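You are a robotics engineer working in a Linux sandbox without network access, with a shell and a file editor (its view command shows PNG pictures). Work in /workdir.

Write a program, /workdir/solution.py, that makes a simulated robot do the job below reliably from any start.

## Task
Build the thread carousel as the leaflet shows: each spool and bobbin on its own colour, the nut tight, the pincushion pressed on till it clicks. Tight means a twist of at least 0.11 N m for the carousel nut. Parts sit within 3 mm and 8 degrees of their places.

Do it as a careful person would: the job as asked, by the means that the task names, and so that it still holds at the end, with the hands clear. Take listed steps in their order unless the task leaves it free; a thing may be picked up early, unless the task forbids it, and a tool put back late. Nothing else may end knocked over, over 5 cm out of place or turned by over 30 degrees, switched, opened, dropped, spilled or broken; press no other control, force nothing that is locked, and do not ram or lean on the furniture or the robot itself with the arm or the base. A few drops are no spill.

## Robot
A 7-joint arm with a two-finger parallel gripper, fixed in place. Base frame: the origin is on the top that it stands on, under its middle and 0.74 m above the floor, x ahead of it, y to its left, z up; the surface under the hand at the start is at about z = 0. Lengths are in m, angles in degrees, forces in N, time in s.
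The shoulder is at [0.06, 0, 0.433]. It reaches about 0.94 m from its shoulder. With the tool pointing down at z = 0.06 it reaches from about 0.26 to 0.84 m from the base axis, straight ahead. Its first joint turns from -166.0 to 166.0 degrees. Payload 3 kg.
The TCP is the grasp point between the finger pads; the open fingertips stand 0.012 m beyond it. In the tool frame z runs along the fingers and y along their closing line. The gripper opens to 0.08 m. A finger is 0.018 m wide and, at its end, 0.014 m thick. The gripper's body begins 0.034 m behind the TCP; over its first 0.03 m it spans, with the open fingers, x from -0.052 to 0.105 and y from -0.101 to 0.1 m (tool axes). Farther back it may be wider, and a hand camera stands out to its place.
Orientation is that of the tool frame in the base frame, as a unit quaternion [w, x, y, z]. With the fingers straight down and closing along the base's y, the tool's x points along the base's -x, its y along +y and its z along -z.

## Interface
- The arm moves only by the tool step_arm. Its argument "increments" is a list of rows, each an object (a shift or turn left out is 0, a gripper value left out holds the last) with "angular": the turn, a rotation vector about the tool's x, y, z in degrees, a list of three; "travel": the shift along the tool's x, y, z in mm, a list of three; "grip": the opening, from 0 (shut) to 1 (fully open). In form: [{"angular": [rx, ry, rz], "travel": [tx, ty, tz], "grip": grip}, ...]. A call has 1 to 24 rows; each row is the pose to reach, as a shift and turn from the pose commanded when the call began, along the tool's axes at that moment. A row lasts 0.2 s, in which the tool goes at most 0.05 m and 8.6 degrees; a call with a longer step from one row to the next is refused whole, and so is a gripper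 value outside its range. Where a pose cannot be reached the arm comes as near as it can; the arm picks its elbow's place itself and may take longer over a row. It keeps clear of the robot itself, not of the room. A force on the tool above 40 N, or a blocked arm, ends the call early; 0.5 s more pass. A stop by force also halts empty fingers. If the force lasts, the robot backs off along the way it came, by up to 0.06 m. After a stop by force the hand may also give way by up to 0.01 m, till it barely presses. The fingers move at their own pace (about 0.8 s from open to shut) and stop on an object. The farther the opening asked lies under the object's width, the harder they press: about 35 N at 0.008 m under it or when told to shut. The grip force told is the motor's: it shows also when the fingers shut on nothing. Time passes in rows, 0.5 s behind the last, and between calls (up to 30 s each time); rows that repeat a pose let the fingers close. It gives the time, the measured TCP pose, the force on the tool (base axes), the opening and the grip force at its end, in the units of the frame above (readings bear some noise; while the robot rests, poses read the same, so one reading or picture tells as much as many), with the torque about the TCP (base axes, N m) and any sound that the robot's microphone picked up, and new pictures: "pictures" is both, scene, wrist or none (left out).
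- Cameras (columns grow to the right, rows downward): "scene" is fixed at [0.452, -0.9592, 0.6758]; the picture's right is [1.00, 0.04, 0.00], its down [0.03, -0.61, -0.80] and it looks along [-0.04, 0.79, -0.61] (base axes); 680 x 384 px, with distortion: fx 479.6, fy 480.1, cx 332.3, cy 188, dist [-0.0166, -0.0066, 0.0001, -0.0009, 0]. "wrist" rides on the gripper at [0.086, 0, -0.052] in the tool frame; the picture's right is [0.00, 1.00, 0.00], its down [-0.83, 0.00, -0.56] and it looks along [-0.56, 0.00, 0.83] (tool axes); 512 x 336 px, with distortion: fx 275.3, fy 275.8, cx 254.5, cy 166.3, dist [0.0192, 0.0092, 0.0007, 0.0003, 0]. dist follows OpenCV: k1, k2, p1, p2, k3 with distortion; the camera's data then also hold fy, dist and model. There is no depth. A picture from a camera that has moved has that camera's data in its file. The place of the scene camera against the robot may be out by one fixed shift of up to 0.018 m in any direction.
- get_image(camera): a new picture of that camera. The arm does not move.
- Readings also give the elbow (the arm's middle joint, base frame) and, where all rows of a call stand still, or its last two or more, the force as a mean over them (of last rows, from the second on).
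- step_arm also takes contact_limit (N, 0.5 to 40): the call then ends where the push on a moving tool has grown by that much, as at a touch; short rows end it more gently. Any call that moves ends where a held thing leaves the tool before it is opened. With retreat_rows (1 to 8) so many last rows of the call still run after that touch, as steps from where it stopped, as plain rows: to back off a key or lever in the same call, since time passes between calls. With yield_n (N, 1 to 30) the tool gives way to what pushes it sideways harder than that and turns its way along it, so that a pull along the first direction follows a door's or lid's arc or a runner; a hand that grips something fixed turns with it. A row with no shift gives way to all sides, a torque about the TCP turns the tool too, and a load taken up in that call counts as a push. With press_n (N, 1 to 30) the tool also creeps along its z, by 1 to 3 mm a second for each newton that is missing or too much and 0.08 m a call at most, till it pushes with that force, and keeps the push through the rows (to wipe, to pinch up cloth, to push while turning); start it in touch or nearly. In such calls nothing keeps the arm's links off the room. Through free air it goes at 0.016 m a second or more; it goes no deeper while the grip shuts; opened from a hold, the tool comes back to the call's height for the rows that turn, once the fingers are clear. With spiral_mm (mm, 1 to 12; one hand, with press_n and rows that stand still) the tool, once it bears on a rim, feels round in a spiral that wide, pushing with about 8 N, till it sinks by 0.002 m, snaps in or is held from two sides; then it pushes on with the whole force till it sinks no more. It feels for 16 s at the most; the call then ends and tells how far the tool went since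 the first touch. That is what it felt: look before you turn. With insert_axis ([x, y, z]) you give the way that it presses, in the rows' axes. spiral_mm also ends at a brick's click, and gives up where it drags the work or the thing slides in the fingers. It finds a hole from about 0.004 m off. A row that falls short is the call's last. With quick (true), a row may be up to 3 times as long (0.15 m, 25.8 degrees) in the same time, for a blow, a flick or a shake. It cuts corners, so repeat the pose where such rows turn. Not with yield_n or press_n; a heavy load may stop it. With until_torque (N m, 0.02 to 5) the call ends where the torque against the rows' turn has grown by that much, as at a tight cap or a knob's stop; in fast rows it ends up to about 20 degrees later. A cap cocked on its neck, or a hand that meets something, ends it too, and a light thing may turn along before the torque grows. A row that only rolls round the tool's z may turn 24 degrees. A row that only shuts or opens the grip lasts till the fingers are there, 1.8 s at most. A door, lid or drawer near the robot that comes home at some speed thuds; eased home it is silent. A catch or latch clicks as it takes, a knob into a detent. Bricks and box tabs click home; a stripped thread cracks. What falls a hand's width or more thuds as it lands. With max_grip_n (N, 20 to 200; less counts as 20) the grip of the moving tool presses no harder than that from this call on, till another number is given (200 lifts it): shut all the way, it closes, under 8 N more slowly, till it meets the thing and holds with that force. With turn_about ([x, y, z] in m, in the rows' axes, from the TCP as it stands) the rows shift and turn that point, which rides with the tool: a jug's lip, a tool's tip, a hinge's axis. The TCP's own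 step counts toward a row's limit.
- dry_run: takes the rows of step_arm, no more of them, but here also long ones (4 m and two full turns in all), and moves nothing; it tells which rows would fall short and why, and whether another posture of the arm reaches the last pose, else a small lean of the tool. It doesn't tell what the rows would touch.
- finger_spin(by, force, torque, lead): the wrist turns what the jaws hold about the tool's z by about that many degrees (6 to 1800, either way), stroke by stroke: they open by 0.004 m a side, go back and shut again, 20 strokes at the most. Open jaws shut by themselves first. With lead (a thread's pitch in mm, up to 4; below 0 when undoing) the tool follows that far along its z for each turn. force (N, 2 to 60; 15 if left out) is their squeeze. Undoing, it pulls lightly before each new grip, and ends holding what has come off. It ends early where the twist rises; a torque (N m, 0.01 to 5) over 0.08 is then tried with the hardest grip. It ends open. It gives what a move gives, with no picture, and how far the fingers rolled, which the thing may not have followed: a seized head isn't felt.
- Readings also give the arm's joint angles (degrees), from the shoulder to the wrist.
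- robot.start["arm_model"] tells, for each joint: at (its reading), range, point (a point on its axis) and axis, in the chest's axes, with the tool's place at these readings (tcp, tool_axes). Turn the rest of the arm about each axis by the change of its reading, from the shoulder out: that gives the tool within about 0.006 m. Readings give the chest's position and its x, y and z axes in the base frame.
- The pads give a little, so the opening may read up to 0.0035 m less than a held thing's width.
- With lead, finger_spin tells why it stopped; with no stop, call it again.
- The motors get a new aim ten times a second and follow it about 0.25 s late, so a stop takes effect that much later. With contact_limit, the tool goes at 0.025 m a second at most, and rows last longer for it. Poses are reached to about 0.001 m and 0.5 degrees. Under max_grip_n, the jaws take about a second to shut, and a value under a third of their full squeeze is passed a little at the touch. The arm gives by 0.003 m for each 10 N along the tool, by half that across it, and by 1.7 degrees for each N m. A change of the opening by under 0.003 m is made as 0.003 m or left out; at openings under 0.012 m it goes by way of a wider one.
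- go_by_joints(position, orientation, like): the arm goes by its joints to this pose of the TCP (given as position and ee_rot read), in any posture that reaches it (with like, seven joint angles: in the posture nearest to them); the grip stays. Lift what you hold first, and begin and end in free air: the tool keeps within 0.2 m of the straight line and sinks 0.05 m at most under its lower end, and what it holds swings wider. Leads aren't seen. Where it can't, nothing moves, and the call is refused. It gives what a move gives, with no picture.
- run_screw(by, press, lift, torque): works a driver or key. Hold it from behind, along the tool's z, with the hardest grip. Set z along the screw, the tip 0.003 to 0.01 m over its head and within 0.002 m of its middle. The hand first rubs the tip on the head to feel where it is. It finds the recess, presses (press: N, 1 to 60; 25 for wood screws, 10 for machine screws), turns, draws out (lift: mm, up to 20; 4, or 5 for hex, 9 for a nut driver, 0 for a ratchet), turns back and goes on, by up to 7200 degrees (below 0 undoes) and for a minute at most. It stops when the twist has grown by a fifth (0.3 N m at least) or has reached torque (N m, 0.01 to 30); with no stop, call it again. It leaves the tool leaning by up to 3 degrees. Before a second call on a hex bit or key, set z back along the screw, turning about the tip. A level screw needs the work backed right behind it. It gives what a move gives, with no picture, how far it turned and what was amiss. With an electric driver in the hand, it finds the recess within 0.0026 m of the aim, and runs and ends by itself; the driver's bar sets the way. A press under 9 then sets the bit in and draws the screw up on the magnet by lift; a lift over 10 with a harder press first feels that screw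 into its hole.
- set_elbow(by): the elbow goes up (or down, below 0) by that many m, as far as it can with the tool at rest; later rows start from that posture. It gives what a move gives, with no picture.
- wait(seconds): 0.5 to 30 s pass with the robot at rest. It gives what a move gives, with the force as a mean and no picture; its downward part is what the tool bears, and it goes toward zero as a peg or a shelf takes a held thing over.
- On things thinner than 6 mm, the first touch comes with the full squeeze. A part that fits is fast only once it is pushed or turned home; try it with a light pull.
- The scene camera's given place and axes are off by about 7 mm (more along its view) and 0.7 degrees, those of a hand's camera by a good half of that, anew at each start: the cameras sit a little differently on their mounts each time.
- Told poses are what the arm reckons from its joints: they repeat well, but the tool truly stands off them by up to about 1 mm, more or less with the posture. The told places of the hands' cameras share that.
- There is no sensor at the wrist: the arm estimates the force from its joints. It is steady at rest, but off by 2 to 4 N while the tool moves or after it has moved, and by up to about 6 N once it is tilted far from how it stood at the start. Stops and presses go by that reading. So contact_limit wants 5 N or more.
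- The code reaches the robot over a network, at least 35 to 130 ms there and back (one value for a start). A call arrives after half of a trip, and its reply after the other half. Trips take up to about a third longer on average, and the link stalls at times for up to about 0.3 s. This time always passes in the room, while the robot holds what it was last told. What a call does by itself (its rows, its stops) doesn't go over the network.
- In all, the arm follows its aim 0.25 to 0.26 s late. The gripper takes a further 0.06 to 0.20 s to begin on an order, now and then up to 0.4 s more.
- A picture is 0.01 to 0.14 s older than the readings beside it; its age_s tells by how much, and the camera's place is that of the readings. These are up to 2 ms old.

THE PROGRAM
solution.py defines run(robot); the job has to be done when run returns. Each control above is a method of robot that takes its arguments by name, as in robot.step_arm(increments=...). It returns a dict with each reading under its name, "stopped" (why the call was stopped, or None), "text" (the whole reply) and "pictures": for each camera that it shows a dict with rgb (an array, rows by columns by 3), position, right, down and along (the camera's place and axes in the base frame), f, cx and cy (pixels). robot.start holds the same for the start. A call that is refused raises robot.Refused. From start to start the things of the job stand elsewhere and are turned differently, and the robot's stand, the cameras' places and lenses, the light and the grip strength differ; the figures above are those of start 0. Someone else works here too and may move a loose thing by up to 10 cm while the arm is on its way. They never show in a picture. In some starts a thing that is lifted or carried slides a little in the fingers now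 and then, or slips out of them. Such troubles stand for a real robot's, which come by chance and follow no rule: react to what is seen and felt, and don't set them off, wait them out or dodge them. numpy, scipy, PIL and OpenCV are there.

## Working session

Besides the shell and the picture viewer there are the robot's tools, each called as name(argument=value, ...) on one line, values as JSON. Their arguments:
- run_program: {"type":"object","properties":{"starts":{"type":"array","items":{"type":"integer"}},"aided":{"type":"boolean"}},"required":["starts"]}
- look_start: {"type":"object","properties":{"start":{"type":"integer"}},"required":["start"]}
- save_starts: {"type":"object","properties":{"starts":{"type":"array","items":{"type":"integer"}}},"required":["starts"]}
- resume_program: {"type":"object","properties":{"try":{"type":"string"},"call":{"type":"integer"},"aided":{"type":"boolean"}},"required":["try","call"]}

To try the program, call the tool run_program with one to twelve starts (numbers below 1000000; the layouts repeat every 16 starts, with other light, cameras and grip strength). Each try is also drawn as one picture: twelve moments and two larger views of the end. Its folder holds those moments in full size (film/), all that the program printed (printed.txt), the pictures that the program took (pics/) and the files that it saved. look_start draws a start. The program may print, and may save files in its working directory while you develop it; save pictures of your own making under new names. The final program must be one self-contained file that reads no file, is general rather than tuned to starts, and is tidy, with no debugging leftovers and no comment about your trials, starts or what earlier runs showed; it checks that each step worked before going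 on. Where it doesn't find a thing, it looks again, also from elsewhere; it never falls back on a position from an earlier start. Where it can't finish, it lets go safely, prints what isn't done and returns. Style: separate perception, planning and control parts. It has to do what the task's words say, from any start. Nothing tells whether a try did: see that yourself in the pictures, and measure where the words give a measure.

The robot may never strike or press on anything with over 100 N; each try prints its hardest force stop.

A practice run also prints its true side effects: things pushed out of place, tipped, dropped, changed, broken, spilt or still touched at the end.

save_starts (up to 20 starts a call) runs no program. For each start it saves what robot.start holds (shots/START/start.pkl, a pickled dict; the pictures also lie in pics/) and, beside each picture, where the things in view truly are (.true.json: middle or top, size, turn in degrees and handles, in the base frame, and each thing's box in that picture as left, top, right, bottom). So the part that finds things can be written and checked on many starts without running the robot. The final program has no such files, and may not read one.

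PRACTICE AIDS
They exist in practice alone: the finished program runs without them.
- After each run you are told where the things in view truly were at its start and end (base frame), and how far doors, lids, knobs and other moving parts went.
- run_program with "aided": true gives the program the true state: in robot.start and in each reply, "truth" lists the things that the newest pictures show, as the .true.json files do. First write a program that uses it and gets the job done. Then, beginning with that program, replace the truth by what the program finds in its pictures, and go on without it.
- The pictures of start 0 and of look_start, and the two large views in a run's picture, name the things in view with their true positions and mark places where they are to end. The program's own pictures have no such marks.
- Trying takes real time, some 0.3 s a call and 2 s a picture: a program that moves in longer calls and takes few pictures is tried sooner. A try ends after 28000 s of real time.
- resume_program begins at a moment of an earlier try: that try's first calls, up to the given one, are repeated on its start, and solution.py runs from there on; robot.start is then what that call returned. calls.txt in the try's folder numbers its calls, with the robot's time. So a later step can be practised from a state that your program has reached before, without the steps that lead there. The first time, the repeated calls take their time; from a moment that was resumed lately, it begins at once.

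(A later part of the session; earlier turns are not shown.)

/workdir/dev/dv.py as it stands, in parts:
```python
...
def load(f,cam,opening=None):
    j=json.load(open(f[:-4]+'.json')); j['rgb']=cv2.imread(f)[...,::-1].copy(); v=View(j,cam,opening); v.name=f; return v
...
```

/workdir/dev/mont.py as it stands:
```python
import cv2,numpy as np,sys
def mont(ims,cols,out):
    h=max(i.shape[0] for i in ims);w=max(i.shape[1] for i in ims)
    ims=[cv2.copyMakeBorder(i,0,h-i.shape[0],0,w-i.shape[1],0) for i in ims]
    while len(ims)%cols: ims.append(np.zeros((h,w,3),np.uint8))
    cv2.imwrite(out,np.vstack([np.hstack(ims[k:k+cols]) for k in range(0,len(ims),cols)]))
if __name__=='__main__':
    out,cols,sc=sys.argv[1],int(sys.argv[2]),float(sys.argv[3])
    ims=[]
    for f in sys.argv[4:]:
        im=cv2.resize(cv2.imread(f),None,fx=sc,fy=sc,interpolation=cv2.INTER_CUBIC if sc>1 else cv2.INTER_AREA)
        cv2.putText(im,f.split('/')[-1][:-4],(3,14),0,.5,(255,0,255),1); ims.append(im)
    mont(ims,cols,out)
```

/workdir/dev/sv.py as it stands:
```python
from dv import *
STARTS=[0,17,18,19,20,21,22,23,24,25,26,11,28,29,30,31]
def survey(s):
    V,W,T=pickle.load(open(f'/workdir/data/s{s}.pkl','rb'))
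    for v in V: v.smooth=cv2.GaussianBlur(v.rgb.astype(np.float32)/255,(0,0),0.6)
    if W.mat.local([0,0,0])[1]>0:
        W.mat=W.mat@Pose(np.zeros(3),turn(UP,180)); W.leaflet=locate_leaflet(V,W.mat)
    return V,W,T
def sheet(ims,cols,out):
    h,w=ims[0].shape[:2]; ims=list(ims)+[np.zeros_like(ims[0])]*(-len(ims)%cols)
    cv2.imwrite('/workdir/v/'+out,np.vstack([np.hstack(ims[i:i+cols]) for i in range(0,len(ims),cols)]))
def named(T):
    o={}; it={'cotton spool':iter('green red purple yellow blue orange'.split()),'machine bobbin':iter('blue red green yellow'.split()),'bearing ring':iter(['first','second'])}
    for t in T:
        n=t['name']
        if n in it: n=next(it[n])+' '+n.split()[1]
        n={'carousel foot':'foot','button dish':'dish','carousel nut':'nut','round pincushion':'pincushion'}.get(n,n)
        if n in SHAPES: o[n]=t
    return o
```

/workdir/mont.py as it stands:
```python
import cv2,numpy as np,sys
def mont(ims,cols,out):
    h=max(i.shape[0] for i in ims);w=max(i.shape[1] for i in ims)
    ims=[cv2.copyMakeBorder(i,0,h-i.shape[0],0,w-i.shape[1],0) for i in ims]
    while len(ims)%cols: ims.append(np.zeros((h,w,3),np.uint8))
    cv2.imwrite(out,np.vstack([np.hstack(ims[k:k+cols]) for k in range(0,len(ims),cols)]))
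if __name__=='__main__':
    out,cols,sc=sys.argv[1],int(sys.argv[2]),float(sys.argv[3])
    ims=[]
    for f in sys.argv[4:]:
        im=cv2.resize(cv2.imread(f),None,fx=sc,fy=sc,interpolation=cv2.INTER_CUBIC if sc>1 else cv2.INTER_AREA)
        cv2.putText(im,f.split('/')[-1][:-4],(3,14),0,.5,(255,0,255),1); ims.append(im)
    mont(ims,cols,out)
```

```bash
cd /workdir && ls runs && cat runs/015_start0/log.txt | tail -20; cat runs/016_start0/log.txt | tail -20; cat runs/017_start0/log.txt | tail; cat runs/018_start0/log.txt | tail -30; cat runs/019_start0/log.txt | tail -20
```

```text
002_start0
003_start0
004_start14
005_start14
006_start0
006_start11
007_start17
007_start18
007_start19
007_start20
007_start21
007_start22
007_start23
007_start24
008_start25
008_start26
008_start28
008_start29
008_start30
008_start31
009_start0
010_start0
011_start0
012_start0
013_start0
013_start24
014_start0
014_start24
015_start0
016_start0
017_start0
018_start0
019_start0
 314  inspect nut [ 747.1 -355.6   23. ] tilt 0 err -
 314 0.0
 314  pick psi 0 c0.2(y-100 p0 r0 o43)
 316  confirm [ 0.  -0.1  0. ] - #474
 319  in hand [0.  0.2 3.6] told [-0.1  0.   0.4] d [-0.1  0.2  0. ] psi 1.8 y -0.1 p0.61 e0.51 s1.8 o29.4 err - #476
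 324  in hand [0.  0.2 3.6] told [-0.   0.3  0.2] d [-0.   0.   0.1] psi 1.7 y -0.1 p0.89 e0.59 s1.8 o29.4 err - #482
 324  carrier True p0.00 e0.54 s0.0 yaw 2.6 err [ 1. -0.  0.]
 326  in hand [0.  0.2 3.6] told [-0.1  0.5 -0.6] d [ 0. -0. -0.] psi 1.6 y -0.1 p0.92 e0.57 s1.8 o29.4 err - #484
 326  carrier True p0.00 e0.35 s0.0 yaw 2.4 err [0.4 0.2 0. ]
 326  aimed, last miss [ 0.1 -0.2  0.8] #484
 326 aimed #484
 331    #485 step_arm stopped: stopped in row 10: the force on the tool changed by as much as was ask heard: None F [-0.8, -0.7, 0.4] 
 331 down #485 above home 9.7 F [-0.8, -0.7, 0.4] M [0.28, -0.11, -0.05] o 0.0294 j7 2.8 [([0.472, -0.191, 0.085], -45.0, 0)]
 333 rest #486 above home 9.7 F [-1.0, -0.9, 0.1] M [0.28, -0.1, -0.05] o 0.0294 j7 2.8 [([0.472, -0.191, 0.085], -45.0, 0)]
 384 t: 896.1 | position: [0.4723, -0.1911, 0.1769] | ee_rot: [-0.018, 0.237, 0.971, 0.001] | ft_force: [-0.4, -2.0, -0.9] | mean force: [-0.41, -1.91, -0.93] | moment: [0.34, 0.05, 0.01] | opening: 0.0454 | grip_force: 0.0 | joint angles: [-7.3, 15.6, -15.8, 144.2, 10.2, 23.0, -4.7] | elbow: [0.2171, -0.0431, 0.716] | chest position: [0.0, -0.0001, 0.433] | chest axes: [[1.0, 0.0, 0.0], [0.0, 1.0, 0.0], [0.0, 0.0, 1.0]] | fingers rolled: 360.0 | strokes: 4
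 385 spun #488 above home 8.8 F [-0.4, -2.0, -0.8] M [0.35, 0.03, 0.01] o 0.0454 j7 -4.7 [([0.472, -0.191, 0.085], -45.0, 0)]
 437 t: 927.0 | position: [0.4725, -0.191, 0.1756] | ee_rot: [-0.02, 0.238, 0.971, 0.0] | ft_force: [0.5, -2.2, -0.8] | mean force: [0.49, -2.25, -0.8] | moment: [0.32, 0.14, 0.01] | opening: 0.0451 | grip_force: 0.1 | joint angles: [-7.8, 15.8, -15.3, 144.1, 9.7, 23.2, -4.1] | elbow: [0.2181, -0.0439, 0.7149] | chest position: [0.0, -0.0001, 0.433] | chest axes: [[1.0, 0.0, 0.0], [0.0, 1.0, 0.0], [0.0, 0.0, 1.0]] | fingers rolled: 360.0 | strokes: 4
 437 spun #490 above home 7.6 F [0.6, -2.2, -0.8] M [0.3, 0.15, 0.02] o 0.0451 j7 -4.1 [([0.472, -0.191, 0.085], -45.0, 0)]
 196 {'stopped': None, 't': 981.4, 'position': [0.4724, -0.1911, 0.173], 'ft_force': [-0.9, -2.4, -0.3], 'mean force': [-0.97, -2.53, -0.27], 'moment': [0.39, -0.05, -0.1], 'opening': 0.0448, 'grip_force': 0.0, 'fingers rolled': 720.0, 'strokes': 6}
 197 spun z 173.0 [([0.472, -0.191, 0.085], -45.0, 0), ([0.473, -0.191, 0.144], 77.0, 0), ([0.472, -0.191, 0.169], -12.0, 0)]
 294    #493 finger_spin stopped: the twist at the wrist rose to the torque asked for heard: None F [-0.7, -2.7, -0.9] 
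 294 {'stopped': 'the twist at the wrist rose to the torque asked for', 't': 1042.2, 'position': [0.4727, -0.191, 0.171], 'ft_force': [-0.7, -2.7, -0.9], 'mean force': [-0.68, -2.72, -0.89], 'moment': [0.52, 0.01, -0.05], 'opening': 0.0448, 'grip_force': 0.1, 'fingers rolled': 683.0, 'strokes': 7}
 295 spun z 171.0 [([0.472, -0.191, 0.085], -45.0, 0), ([0.473, -0.191, 0.144], 77.0, 0), ([0.472, -0.191, 0.166], 5.0, 0)]
 222    #497 finger_spin stopped: the twist at the wrist rose to the torque asked for heard: None F [-0.6, -2.5, -0.3] 
 222 0.2 {'stopped': 'the twist at the wrist rose to the torque asked for', 't': 1068.6, 'moment': [0.49, 0.07, 0.01], 'opening': 0.0448, 'grip_force': 0.1, 'fingers rolled': 2.0, 'strokes': 2}
 223 spun z 170.2 [([0.472, -0.191, 0.085], -45.0, 0), ([0.473, -0.191, 0.144], 76.0, 0), ([0.472, -0.191, 0.166], 0.0, 0)]
 243    #499 finger_spin stopped: the twist at the wrist rose to the torque asked for heard: None F [-0.6, -2.1, -0.4] 
 243 0.26 {'stopped': 'the twist at the wrist rose to the torque asked for', 't': 1081.5, 'moment': [0.32, 0.11, -0.02], 'opening': 0.0448, 'grip_force': 0.1, 'fingers rolled': 1.0, 'strokes': 2}
 244 spun z 170.0 [([0.472, -0.191, 0.085], -45.0, 0), ([0.473, -0.191, 0.144], 76.0, 0), ([0.472, -0.191, 0.166], -1.0, 0)]
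 262 0.35 {'stopped': None, 't': 1091.5, 'moment': [0.39, 0.0, -0.13], 'opening': 0.0448, 'grip_force': 0.0, 'fingers rolled': 90.0, 'strokes': 2}
 263 spun z 169.3 [([0.472, -0.191, 0.085], -45.0, 0), ([0.473, -0.191, 0.144], 76.0, 0), ([0.472, -0.191, 0.166], -1.0, 0)]
 291 0.5 {'stopped': None, 't': 1107.7, 'moment': [0.47, 0.14, 0.0], 'opening': 0.0448, 'grip_force': 0.1, 'fingers rolled': 90.0, 'strokes': 2}
 292 spun z 170.0 [([0.472, -0.191, 0.085], -45.0, 0), ([0.473, -0.191, 0.144], 76.0, 0), ([0.472, -0.191, 0.166], -1.0, 0)]
 179  carrier True p0.00 e0.00 s0.0 yaw 2.5 err [ 0.3 -0.1  0. ]
 179  seated True p0.90 e0.68 s3.7 off [0.  0.2 1.4] err [0.3 0.  0.4] #499
 179 True
 184  inspect pincushion [ 819.4 -326.7   28.1] tilt 0 err [-0.6 -0.7  0.1]
 184 -19.999999999979998
 184  pick psi -20 c0.2(y-20 p-20 r0 o63)
 186  confirm [-0.3  0.5 -0.2] [-0.9 -0.2 -0.1] #508
 192  in hand [2.4 0.2 6.6] told [-0.  -0.1  0.2] d [ 0.9  0.2 -0.3] psi -23.2 y -0.1 p0.75 e0.55 s1.6 o49.3 err [-1.7  0.2 -0.1] #510
 197  in hand [2.4 0.2 6.6] told [-0.3 -0.3 -0.2] d [0.  0.  0.1] psi -23.0 y -0.1 p0.84 e0.63 s1.6 o49.3 err [ 1.2 -0.8  0.5] #516
 197  carrier True p0.00 e0.00 s0.0 yaw 2.5 err [ 0.3 -0.1  0. ]
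 199  in hand [2.4 0.2 6.6] told [-0.3 -0.4 -0.1] d [ 0.  0. -0.] psi -22.9 y -0.1 p0.82 e0.64 s1.6 o49.3 err [ 1.4 -1.1  1.1] #518
 199  carrier True p0.00 e0.00 s0.0 yaw 2.5 err [ 0.3 -0.1  0. ]
 199  aimed, last miss [ 0.   0.1 -0.1] #518
 199 aimed #518
 203    #519 step_arm stopped: stopped in row 5: the force on the tool changed by as much as was aske heard: None F [-0.4, -2.9, 1.0] 
 203 down #519 above home 12.1 told 12.1 F [-0.4, -2.9, 1.0] o 0.0493 [([0.472, -0.191, 0.166], 0), ([0.471, -0.19, 0.201], 3)]
 208 push #520 above home 11.6 told 10.6 F [0.3, -3.5, 1.8] o 0.0493 [([0.472, -0.191, 0.166], 0), ([0.472, -0.19, 0.201], 3)]
 213 push #521 above home 10.2 told 9.1 F [2.7, -3.9, 3.1] o 0.0493 [([0.472, -0.191, 0.166], 0), ([0.472, -0.191, 0.199], 3)]
 219 push #522 above home 9.3 told 7.6 F [2.6, -4.9, 3.6] o 0.0493 [([0.472, -0.191, 0.166], 0), ([0.472, -0.191, 0.198], 2)]
 225 push #523 above home 6.7 told 6.1 F [2.4, -5.5, 0.2] o 0.0493 [([0.472, -0.191, 0.166], 0), ([0.472, -0.191, 0.196], 1)]
 231 push #524 above home 5.5 told 4.6 F [2.3, -4.7, -0.2] o 0.0493 [([0.472, -0.191, 0.166], 0), ([0.472, -0.191, 0.195], 1)]
 237 push #525 above home 3.3 told 3.1 F [2.9, -3.3, 1.4] o 0.0493 [([0.472, -0.191, 0.166], 0), ([0.472, -0.191, 0.192], 1)]
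 242 push #526 above home 3.0 told 1.6 F [0.8, -2.7, 5.3] o 0.0493 [([0.472, -0.191, 0.166], 0), ([0.472, -0.191, 0.192], 0)]
 248 push #527 above home 2.9 told 0.1 F [-1.5, -1.6, 8.5] o 0.0493 [([0.472, -0.191, 0.166], 0), ([0.472, -0.191, 0.192], 0)]
 250  let go at [ 472.9 -191.9  192.6] F [0.4, -3.2, 0.8] #528
 253 end #531 above home 42.8 told 43.1 F [0.1, -2.8, -0.4] o 0.0653 [([0.472, -0.191, 0.166], 0), ([0.472, -0.191, 0.192], 0)]
 256  carrier True p0.00 e0.00 s0.0 yaw 2.5 err [ 0.3 -0.1  0. ]
 256  seated True p0.80 e0.76 s3.9 off [-0.8  0.4  2.1] err [-0.5  0.3 -0.2] #536
 256 True
 226 push z 199.7 told 198.7 F [-0.4, -3.2, 10.4] o 0.0493 [([0.472, -0.191, 0.166], 0), ([0.472, -0.191, 0.192], 0)]
 230 push z 199.6 told 197.7 F [-1.1, -1.5, 13.5] o 0.0493 [([0.472, -0.191, 0.166], 0), ([0.472, -0.191, 0.192], 0)]
 234 push z 199.6 told 196.7 F [-2.0, -2.8, 16.1] o 0.0493 [([0.472, -0.191, 0.166], 0), ([0.473, -0.191, 0.192], 0)]
 238 push z 199.2 told 195.7 F [-3.1, -2.3, 18.8] o 0.0493 [([0.472, -0.191, 0.166], 0), ([0.473, -0.191, 0.192], 0)]
 243    #532 step_arm stopped:  heard: snap F [-3.5, -1.5, 19.9] 
 243 push z 198.3 told 194.7 F [-3.5, -1.5, 19.9] o 0.0493 [([0.472, -0.191, 0.166], 0), ([0.472, -0.191, 0.191], 0)]
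 248 push z 198.3 told 193.7 F [-4.5, -1.0, 22.7] o 0.0493 [([0.472, -0.191, 0.166], 0), ([0.472, -0.191, 0.191], 0)]
 253 push z 198.3 told 192.7 F [-5.6, -0.4, 25.7] o 0.0493 [([0.472, -0.191, 0.166], 0), ([0.473, -0.191, 0.191], 0)]
 257 push z 198.2 told 191.7 F [-6.7, 0.1, 28.5] o 0.0493 [([0.473, -0.191, 0.166], 0), ([0.473, -0.191, 0.191], 0)]
 261 push z 198.2 told 190.7 F [-7.7, 0.8, 31.4] o 0.0493 [([0.473, -0.191, 0.166], 0), ([0.473, -0.191, 0.191], 0)]
 265 up z 198.2 told 198.7 F [0.5, -3.4, 8.2] o 0.0493 [([0.473, -0.191, 0.166], 0), ([0.473, -0.191, 0.191], 0)]
 271    #538 step_arm stopped: stopped in row 9: the force on the tool changed by as much as was aske heard: None F [2.7, -2.3, -0.8] 
 271 pull z 198.3 told 198.3 F [2.7, -2.3, -0.8] o 0.0493 [([0.473, -0.191, 0.166], 0), ([0.472, -0.191, 0.191], 0)]
 274 end z 238.0 told 238.3 F [0.4, -2.8, -1.0] o 0.0662 [([0.473, -0.191, 0.166], 0), ([0.473, -0.191, 0.191], 0)]
```

```bash
cd /workdir/dev && export OMP_NUM_THREADS=1 OPENBLAS_NUM_THREADS=1 && python3 why.py "17:nut" "26:nut" "29:nut" "22:yellow bobbin" "29:blue bobbin" "20:second ring" "18:first ring" "18:red bobbin" "11:foot" "31:foot" "0:dish"; cat show.py
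```

```text
17:nut [0.845 0.306 0.023] r 0.90 mat [0.289 0.118 0.023] axis [0. 0. 1.] leaf [0.041 0.18  0.002] [(0.139, 'large tier'), (0.2, 'blue bobbin')]
   n,ik,ik2,floor,things,both,all [1260  114  114 1128  548  514    6] best 1.2
26:nut [0.845 0.258 0.015] r 0.88 mat [ 0.386 -0.017  0.015] axis [ 0.72  0.06 -0.7 ] leaf [-0.009  0.186  0.002] [(0.102, 'yellow bobbin'), (0.123, 'pincushion')]
   n,ik,ik2,floor,things,both,all [30  0  0 14 20 12  0] best 99
29:nut [0.897 0.142 0.013] r 0.91 mat [ 0.387 -0.08   0.013] axis [ 0.71 -0.06 -0.7 ] leaf [0.008 0.193 0.002] [(0.152, 'red bobbin'), (0.175, 'yellow bobbin')]
   n,ik,ik2,floor,things,both,all [26  0  0  6 26  6  0] best 99
22:yellow bobbin [0.827 0.309 0.01 ] r 0.88 mat [0.369 0.037 0.01 ] axis [ 0.99 -0.12  0.08] leaf [-0.096  0.186  0.002] [(0.075, 'pincushion'), (0.137, 'blue bobbin')]
   n,ik,ik2,floor,things,both,all [132  20  20  14  70   8   0] best 99
29:blue bobbin [0.672 0.39  0.01 ] r 0.78 mat [0.162 0.168 0.01 ] axis [-0.12  0.99  0.  ] leaf [0.008 0.193 0.002] [(0.115, 'green bobbin'), (0.122, 'large tier')]
   n,ik,ik2,floor,things,both,all [142  92  90  11   0   0   0] best 99
20:second ring [ 0.192 -0.108  0.01 ] r 0.22 mat [-0.292 -0.075  0.01 ] axis [ 0.07 -0.02  1.  ] leaf [-0.001  0.205  0.002] [(0.079, 'purple spool'), (0.107, 'yellow spool')]
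   n,ik,ik2,floor,things,both,all [1048  610  596    0   22    0    0] best 99
18:first ring [ 0.541 -0.333  0.015] r 0.64 mat [ 0.16  -0.076  0.015] axis [-0.02 -0.25  0.97] leaf [-0.02   0.2    0.002] [(0.02, 'red bobbin'), (0.056, 'yellow bobbin')]
   n,ik,ik2,floor,things,both,all [1116 1030 1011  234    0    0    0] best 99
18:red bobbin [ 0.53  -0.317  0.018] r 0.62 mat [ 0.141 -0.073  0.018] axis [-0.39  0.45  0.8 ] leaf [-0.02   0.2    0.002] [(0.02, 'first ring'), (0.037, 'yellow bobbin')]
   n,ik,ik2,floor,things,both,all [512 380 370 164   0   0   0] best 99
11:foot [0.099 0.31  0.083] r 0.32 mat [ 0.03  -0.171  0.083] axis [-0.11 -0.    0.99] leaf [0.019 0.202 0.002] [(0.132, 'purple spool'), (0.151, 'first ring')]
   n,ik,ik2,floor,things,both,all [331 262 204 331 331 331 204] best 0.0
31:foot [0.453 0.156 0.085] r 0.48 mat [-0.007 -0.115  0.085] axis [-0. -0.  1.] leaf [-0.078  0.212  0.002] [(0.11, 'second ring'), (0.149, 'first ring')]
   n,ik,ik2,floor,things,both,all [324 296 296 324 324 324 296] best 0.0
0:dish [ 0.398 -0.285  0.014] r 0.49 mat [ 0.012 -0.137  0.014] axis [-0. -0.  1.] leaf [-0.035  0.202  0.002] [(0.082, 'second ring'), (0.119, 'foot')]
   n,ik,ik2,floor,things,both,all [1224 1011 1011 1012  758  728  633] best 0.0
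from sv import *
ims=[]
for a in sys.argv[1:]:
    s,n=a.split(':'); V,W,T=survey(int(s)); W,S=pickle.load(open(f'/workdir/data/d{s}.pkl','rb')); N=named(T)
    P=W.parts[n]; f=Finder(W,n,V); c=np.array(N[n]['centre']) if n in N else P.p
    print(a,'err',((P.p-c)*1e3).round(1),'axis',P.axis.round(2),'z',round(c[2],4),N.get(n,{}).get('size'))
    vs=f.best_views(Pose(c),4)[0]; vs+=vs[-1:]*(4-len(vs))
    for v in vs: ims.append(draw(v,SHAPES[n],P,170,W.others(n),a))
sheet(ims,8,'a.png')
```

```bash
cd /workdir/dev && export OMP_NUM_THREADS=1 OPENBLAS_NUM_THREADS=1 && sed -i 's/W.others(n),a))/W.others(n),a,pad=22))/' show.py && python3 show.py "26:nut" "29:nut" "22:yellow bobbin" "29:blue bobbin" "20:second ring" "18:first ring" "18:red bobbin" "11:foot" "31:foot" "17:nut"
```

```text
26:nut err [0. 0. 0.] axis [ 0.72  0.06 -0.7 ] z 0.0148 None
29:nut err [0. 0. 0.] axis [ 0.71 -0.06 -0.7 ] z 0.0128 None
22:yellow bobbin err [-0.4  0.7  0.3] axis [ 0.99 -0.12  0.08] z 0.01 [0.021, 0.021, 0.012]
29:blue bobbin err [-0.5  0.4  0.3] axis [-0.12  0.99  0.  ] z 0.01 [0.021, 0.021, 0.012]
20:second ring err [ -9.7 130.4   0.3] axis [ 0.07 -0.02  1.  ] z 0.01 [0.03, 0.03, 0.008]
18:first ring err [-0.9 -0.2  2.8] axis [-0.02 -0.25  0.97] z 0.012 [0.03, 0.03, 0.008]
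18:red bobbin err [-0.4 -0.2 -0.9] axis [-0.39  0.45  0.8 ] z 0.019 [0.021, 0.021, 0.012]
11:foot err [-1.4  0.7 -0.4] axis [-0.11 -0.    0.99] z 0.083 [0.124, 0.124, 0.154]
31:foot err [ 0.6 -0.3  0.1] axis [-0. -0.  1.] z 0.085 [0.124, 0.124, 0.154]
17:nut err [0. 0. 0.] axis [0. 0. 1.] z 0.023 None
```

View /workdir/v/a.png

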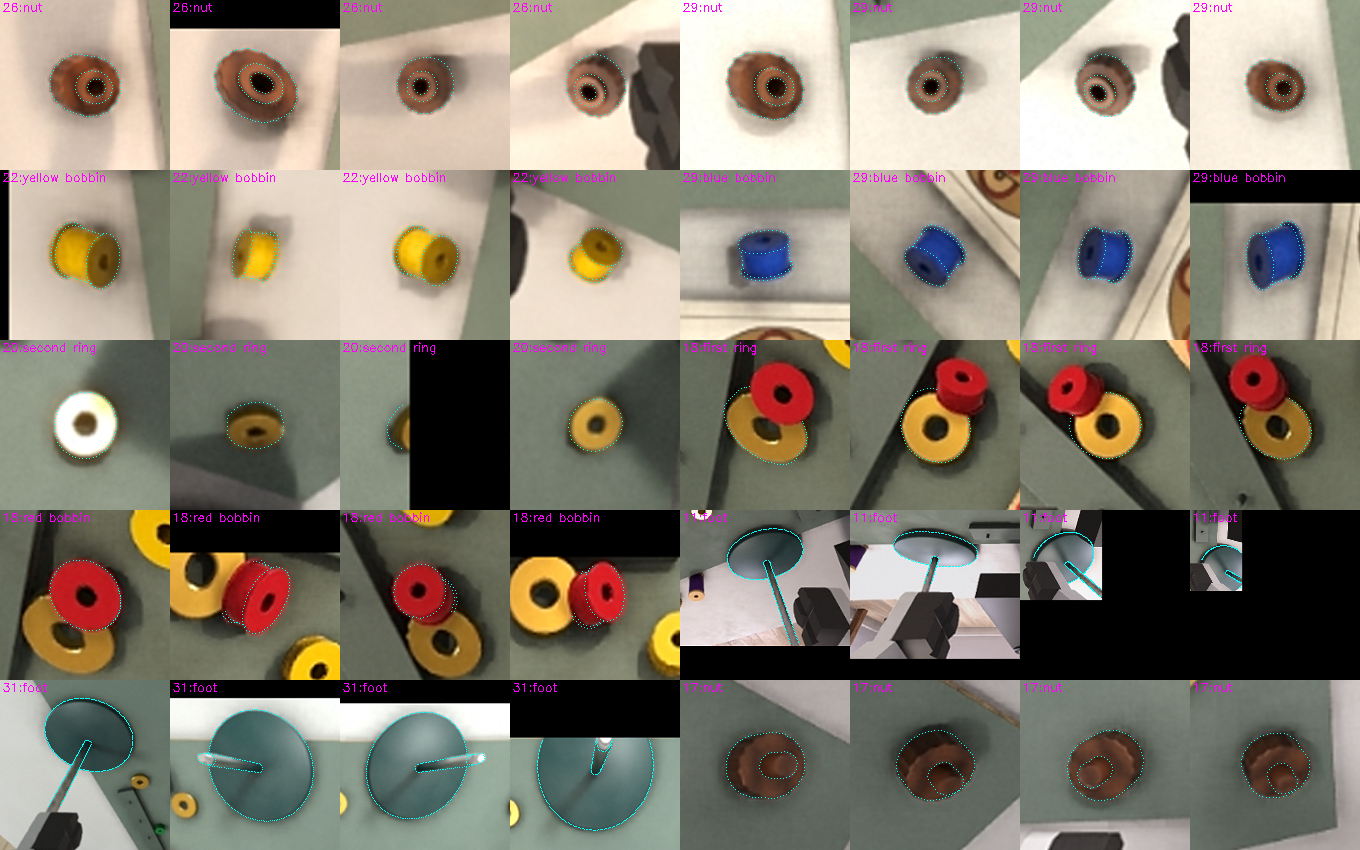

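```bash
cd /workdir/dev && python3 -c "
import pickle,numpy as np
s=pickle.load(open('/workdir/shots/0/start.pkl','rb')); m=s['arm_model']
for k in m: print(k,np.round(m[k],3).tolist() if not isinstance(m[k],str) else m[k])
"; python3 mont.py ../v/a.png 2 1 ../shots/11/pics/*scene.png ../shots/2/pics/*scene.png ../shots/13/pics/*scene.png ../shots/4/pics/*scene.png
```

```text
at [21.21, -14.66, -48.19, 148.11, -16.09, 42.93, -14.07]
range [[-164.0, 164.0], [-99.0, 99.0], [-164.0, 164.0], [6.0, 174.0], [-164.0, 164.0], [-33.0, 179.0], [-209.0, 119.0]]
point [[0.06, 0.0, 0.0], [0.06, 0.0, 0.0], [-0.015, -0.029, 0.306], [0.057, -0.067, 0.32], [0.362, -0.167, 0.092], [0.362, -0.167, 0.092], [0.447, -0.189, -0.014]]
axis [[0.0, 0.0, 1.0], [-0.362, 0.932, 0.0], [-0.236, -0.092, 0.967], [0.431, 0.882, 0.189], [0.66, -0.166, -0.732], [0.244, 0.97, -0.0], [-0.0, -0.0, -1.0]]Traceback (most recent call last):
  File "<string>", line 4, in <module>
    for k in m: print(k,np.round(m[k],3).tolist() if not isinstance(m[k],str) else m[k])
                        ~~~~~~~~^^^^^^^^
    return _wrapfunc(a, 'round', decimals=decimals, out=out)
    return _wrapit(obj, method, *args, **kwds)
    result = getattr(arr, method)(*args, **kwds)
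numpy._core._exceptions._UFuncOutputCastingError: Cannot cast ufunc 'multiply' output from dtype('float64') to dtype('bool') with casting rule 'same_kind'
```

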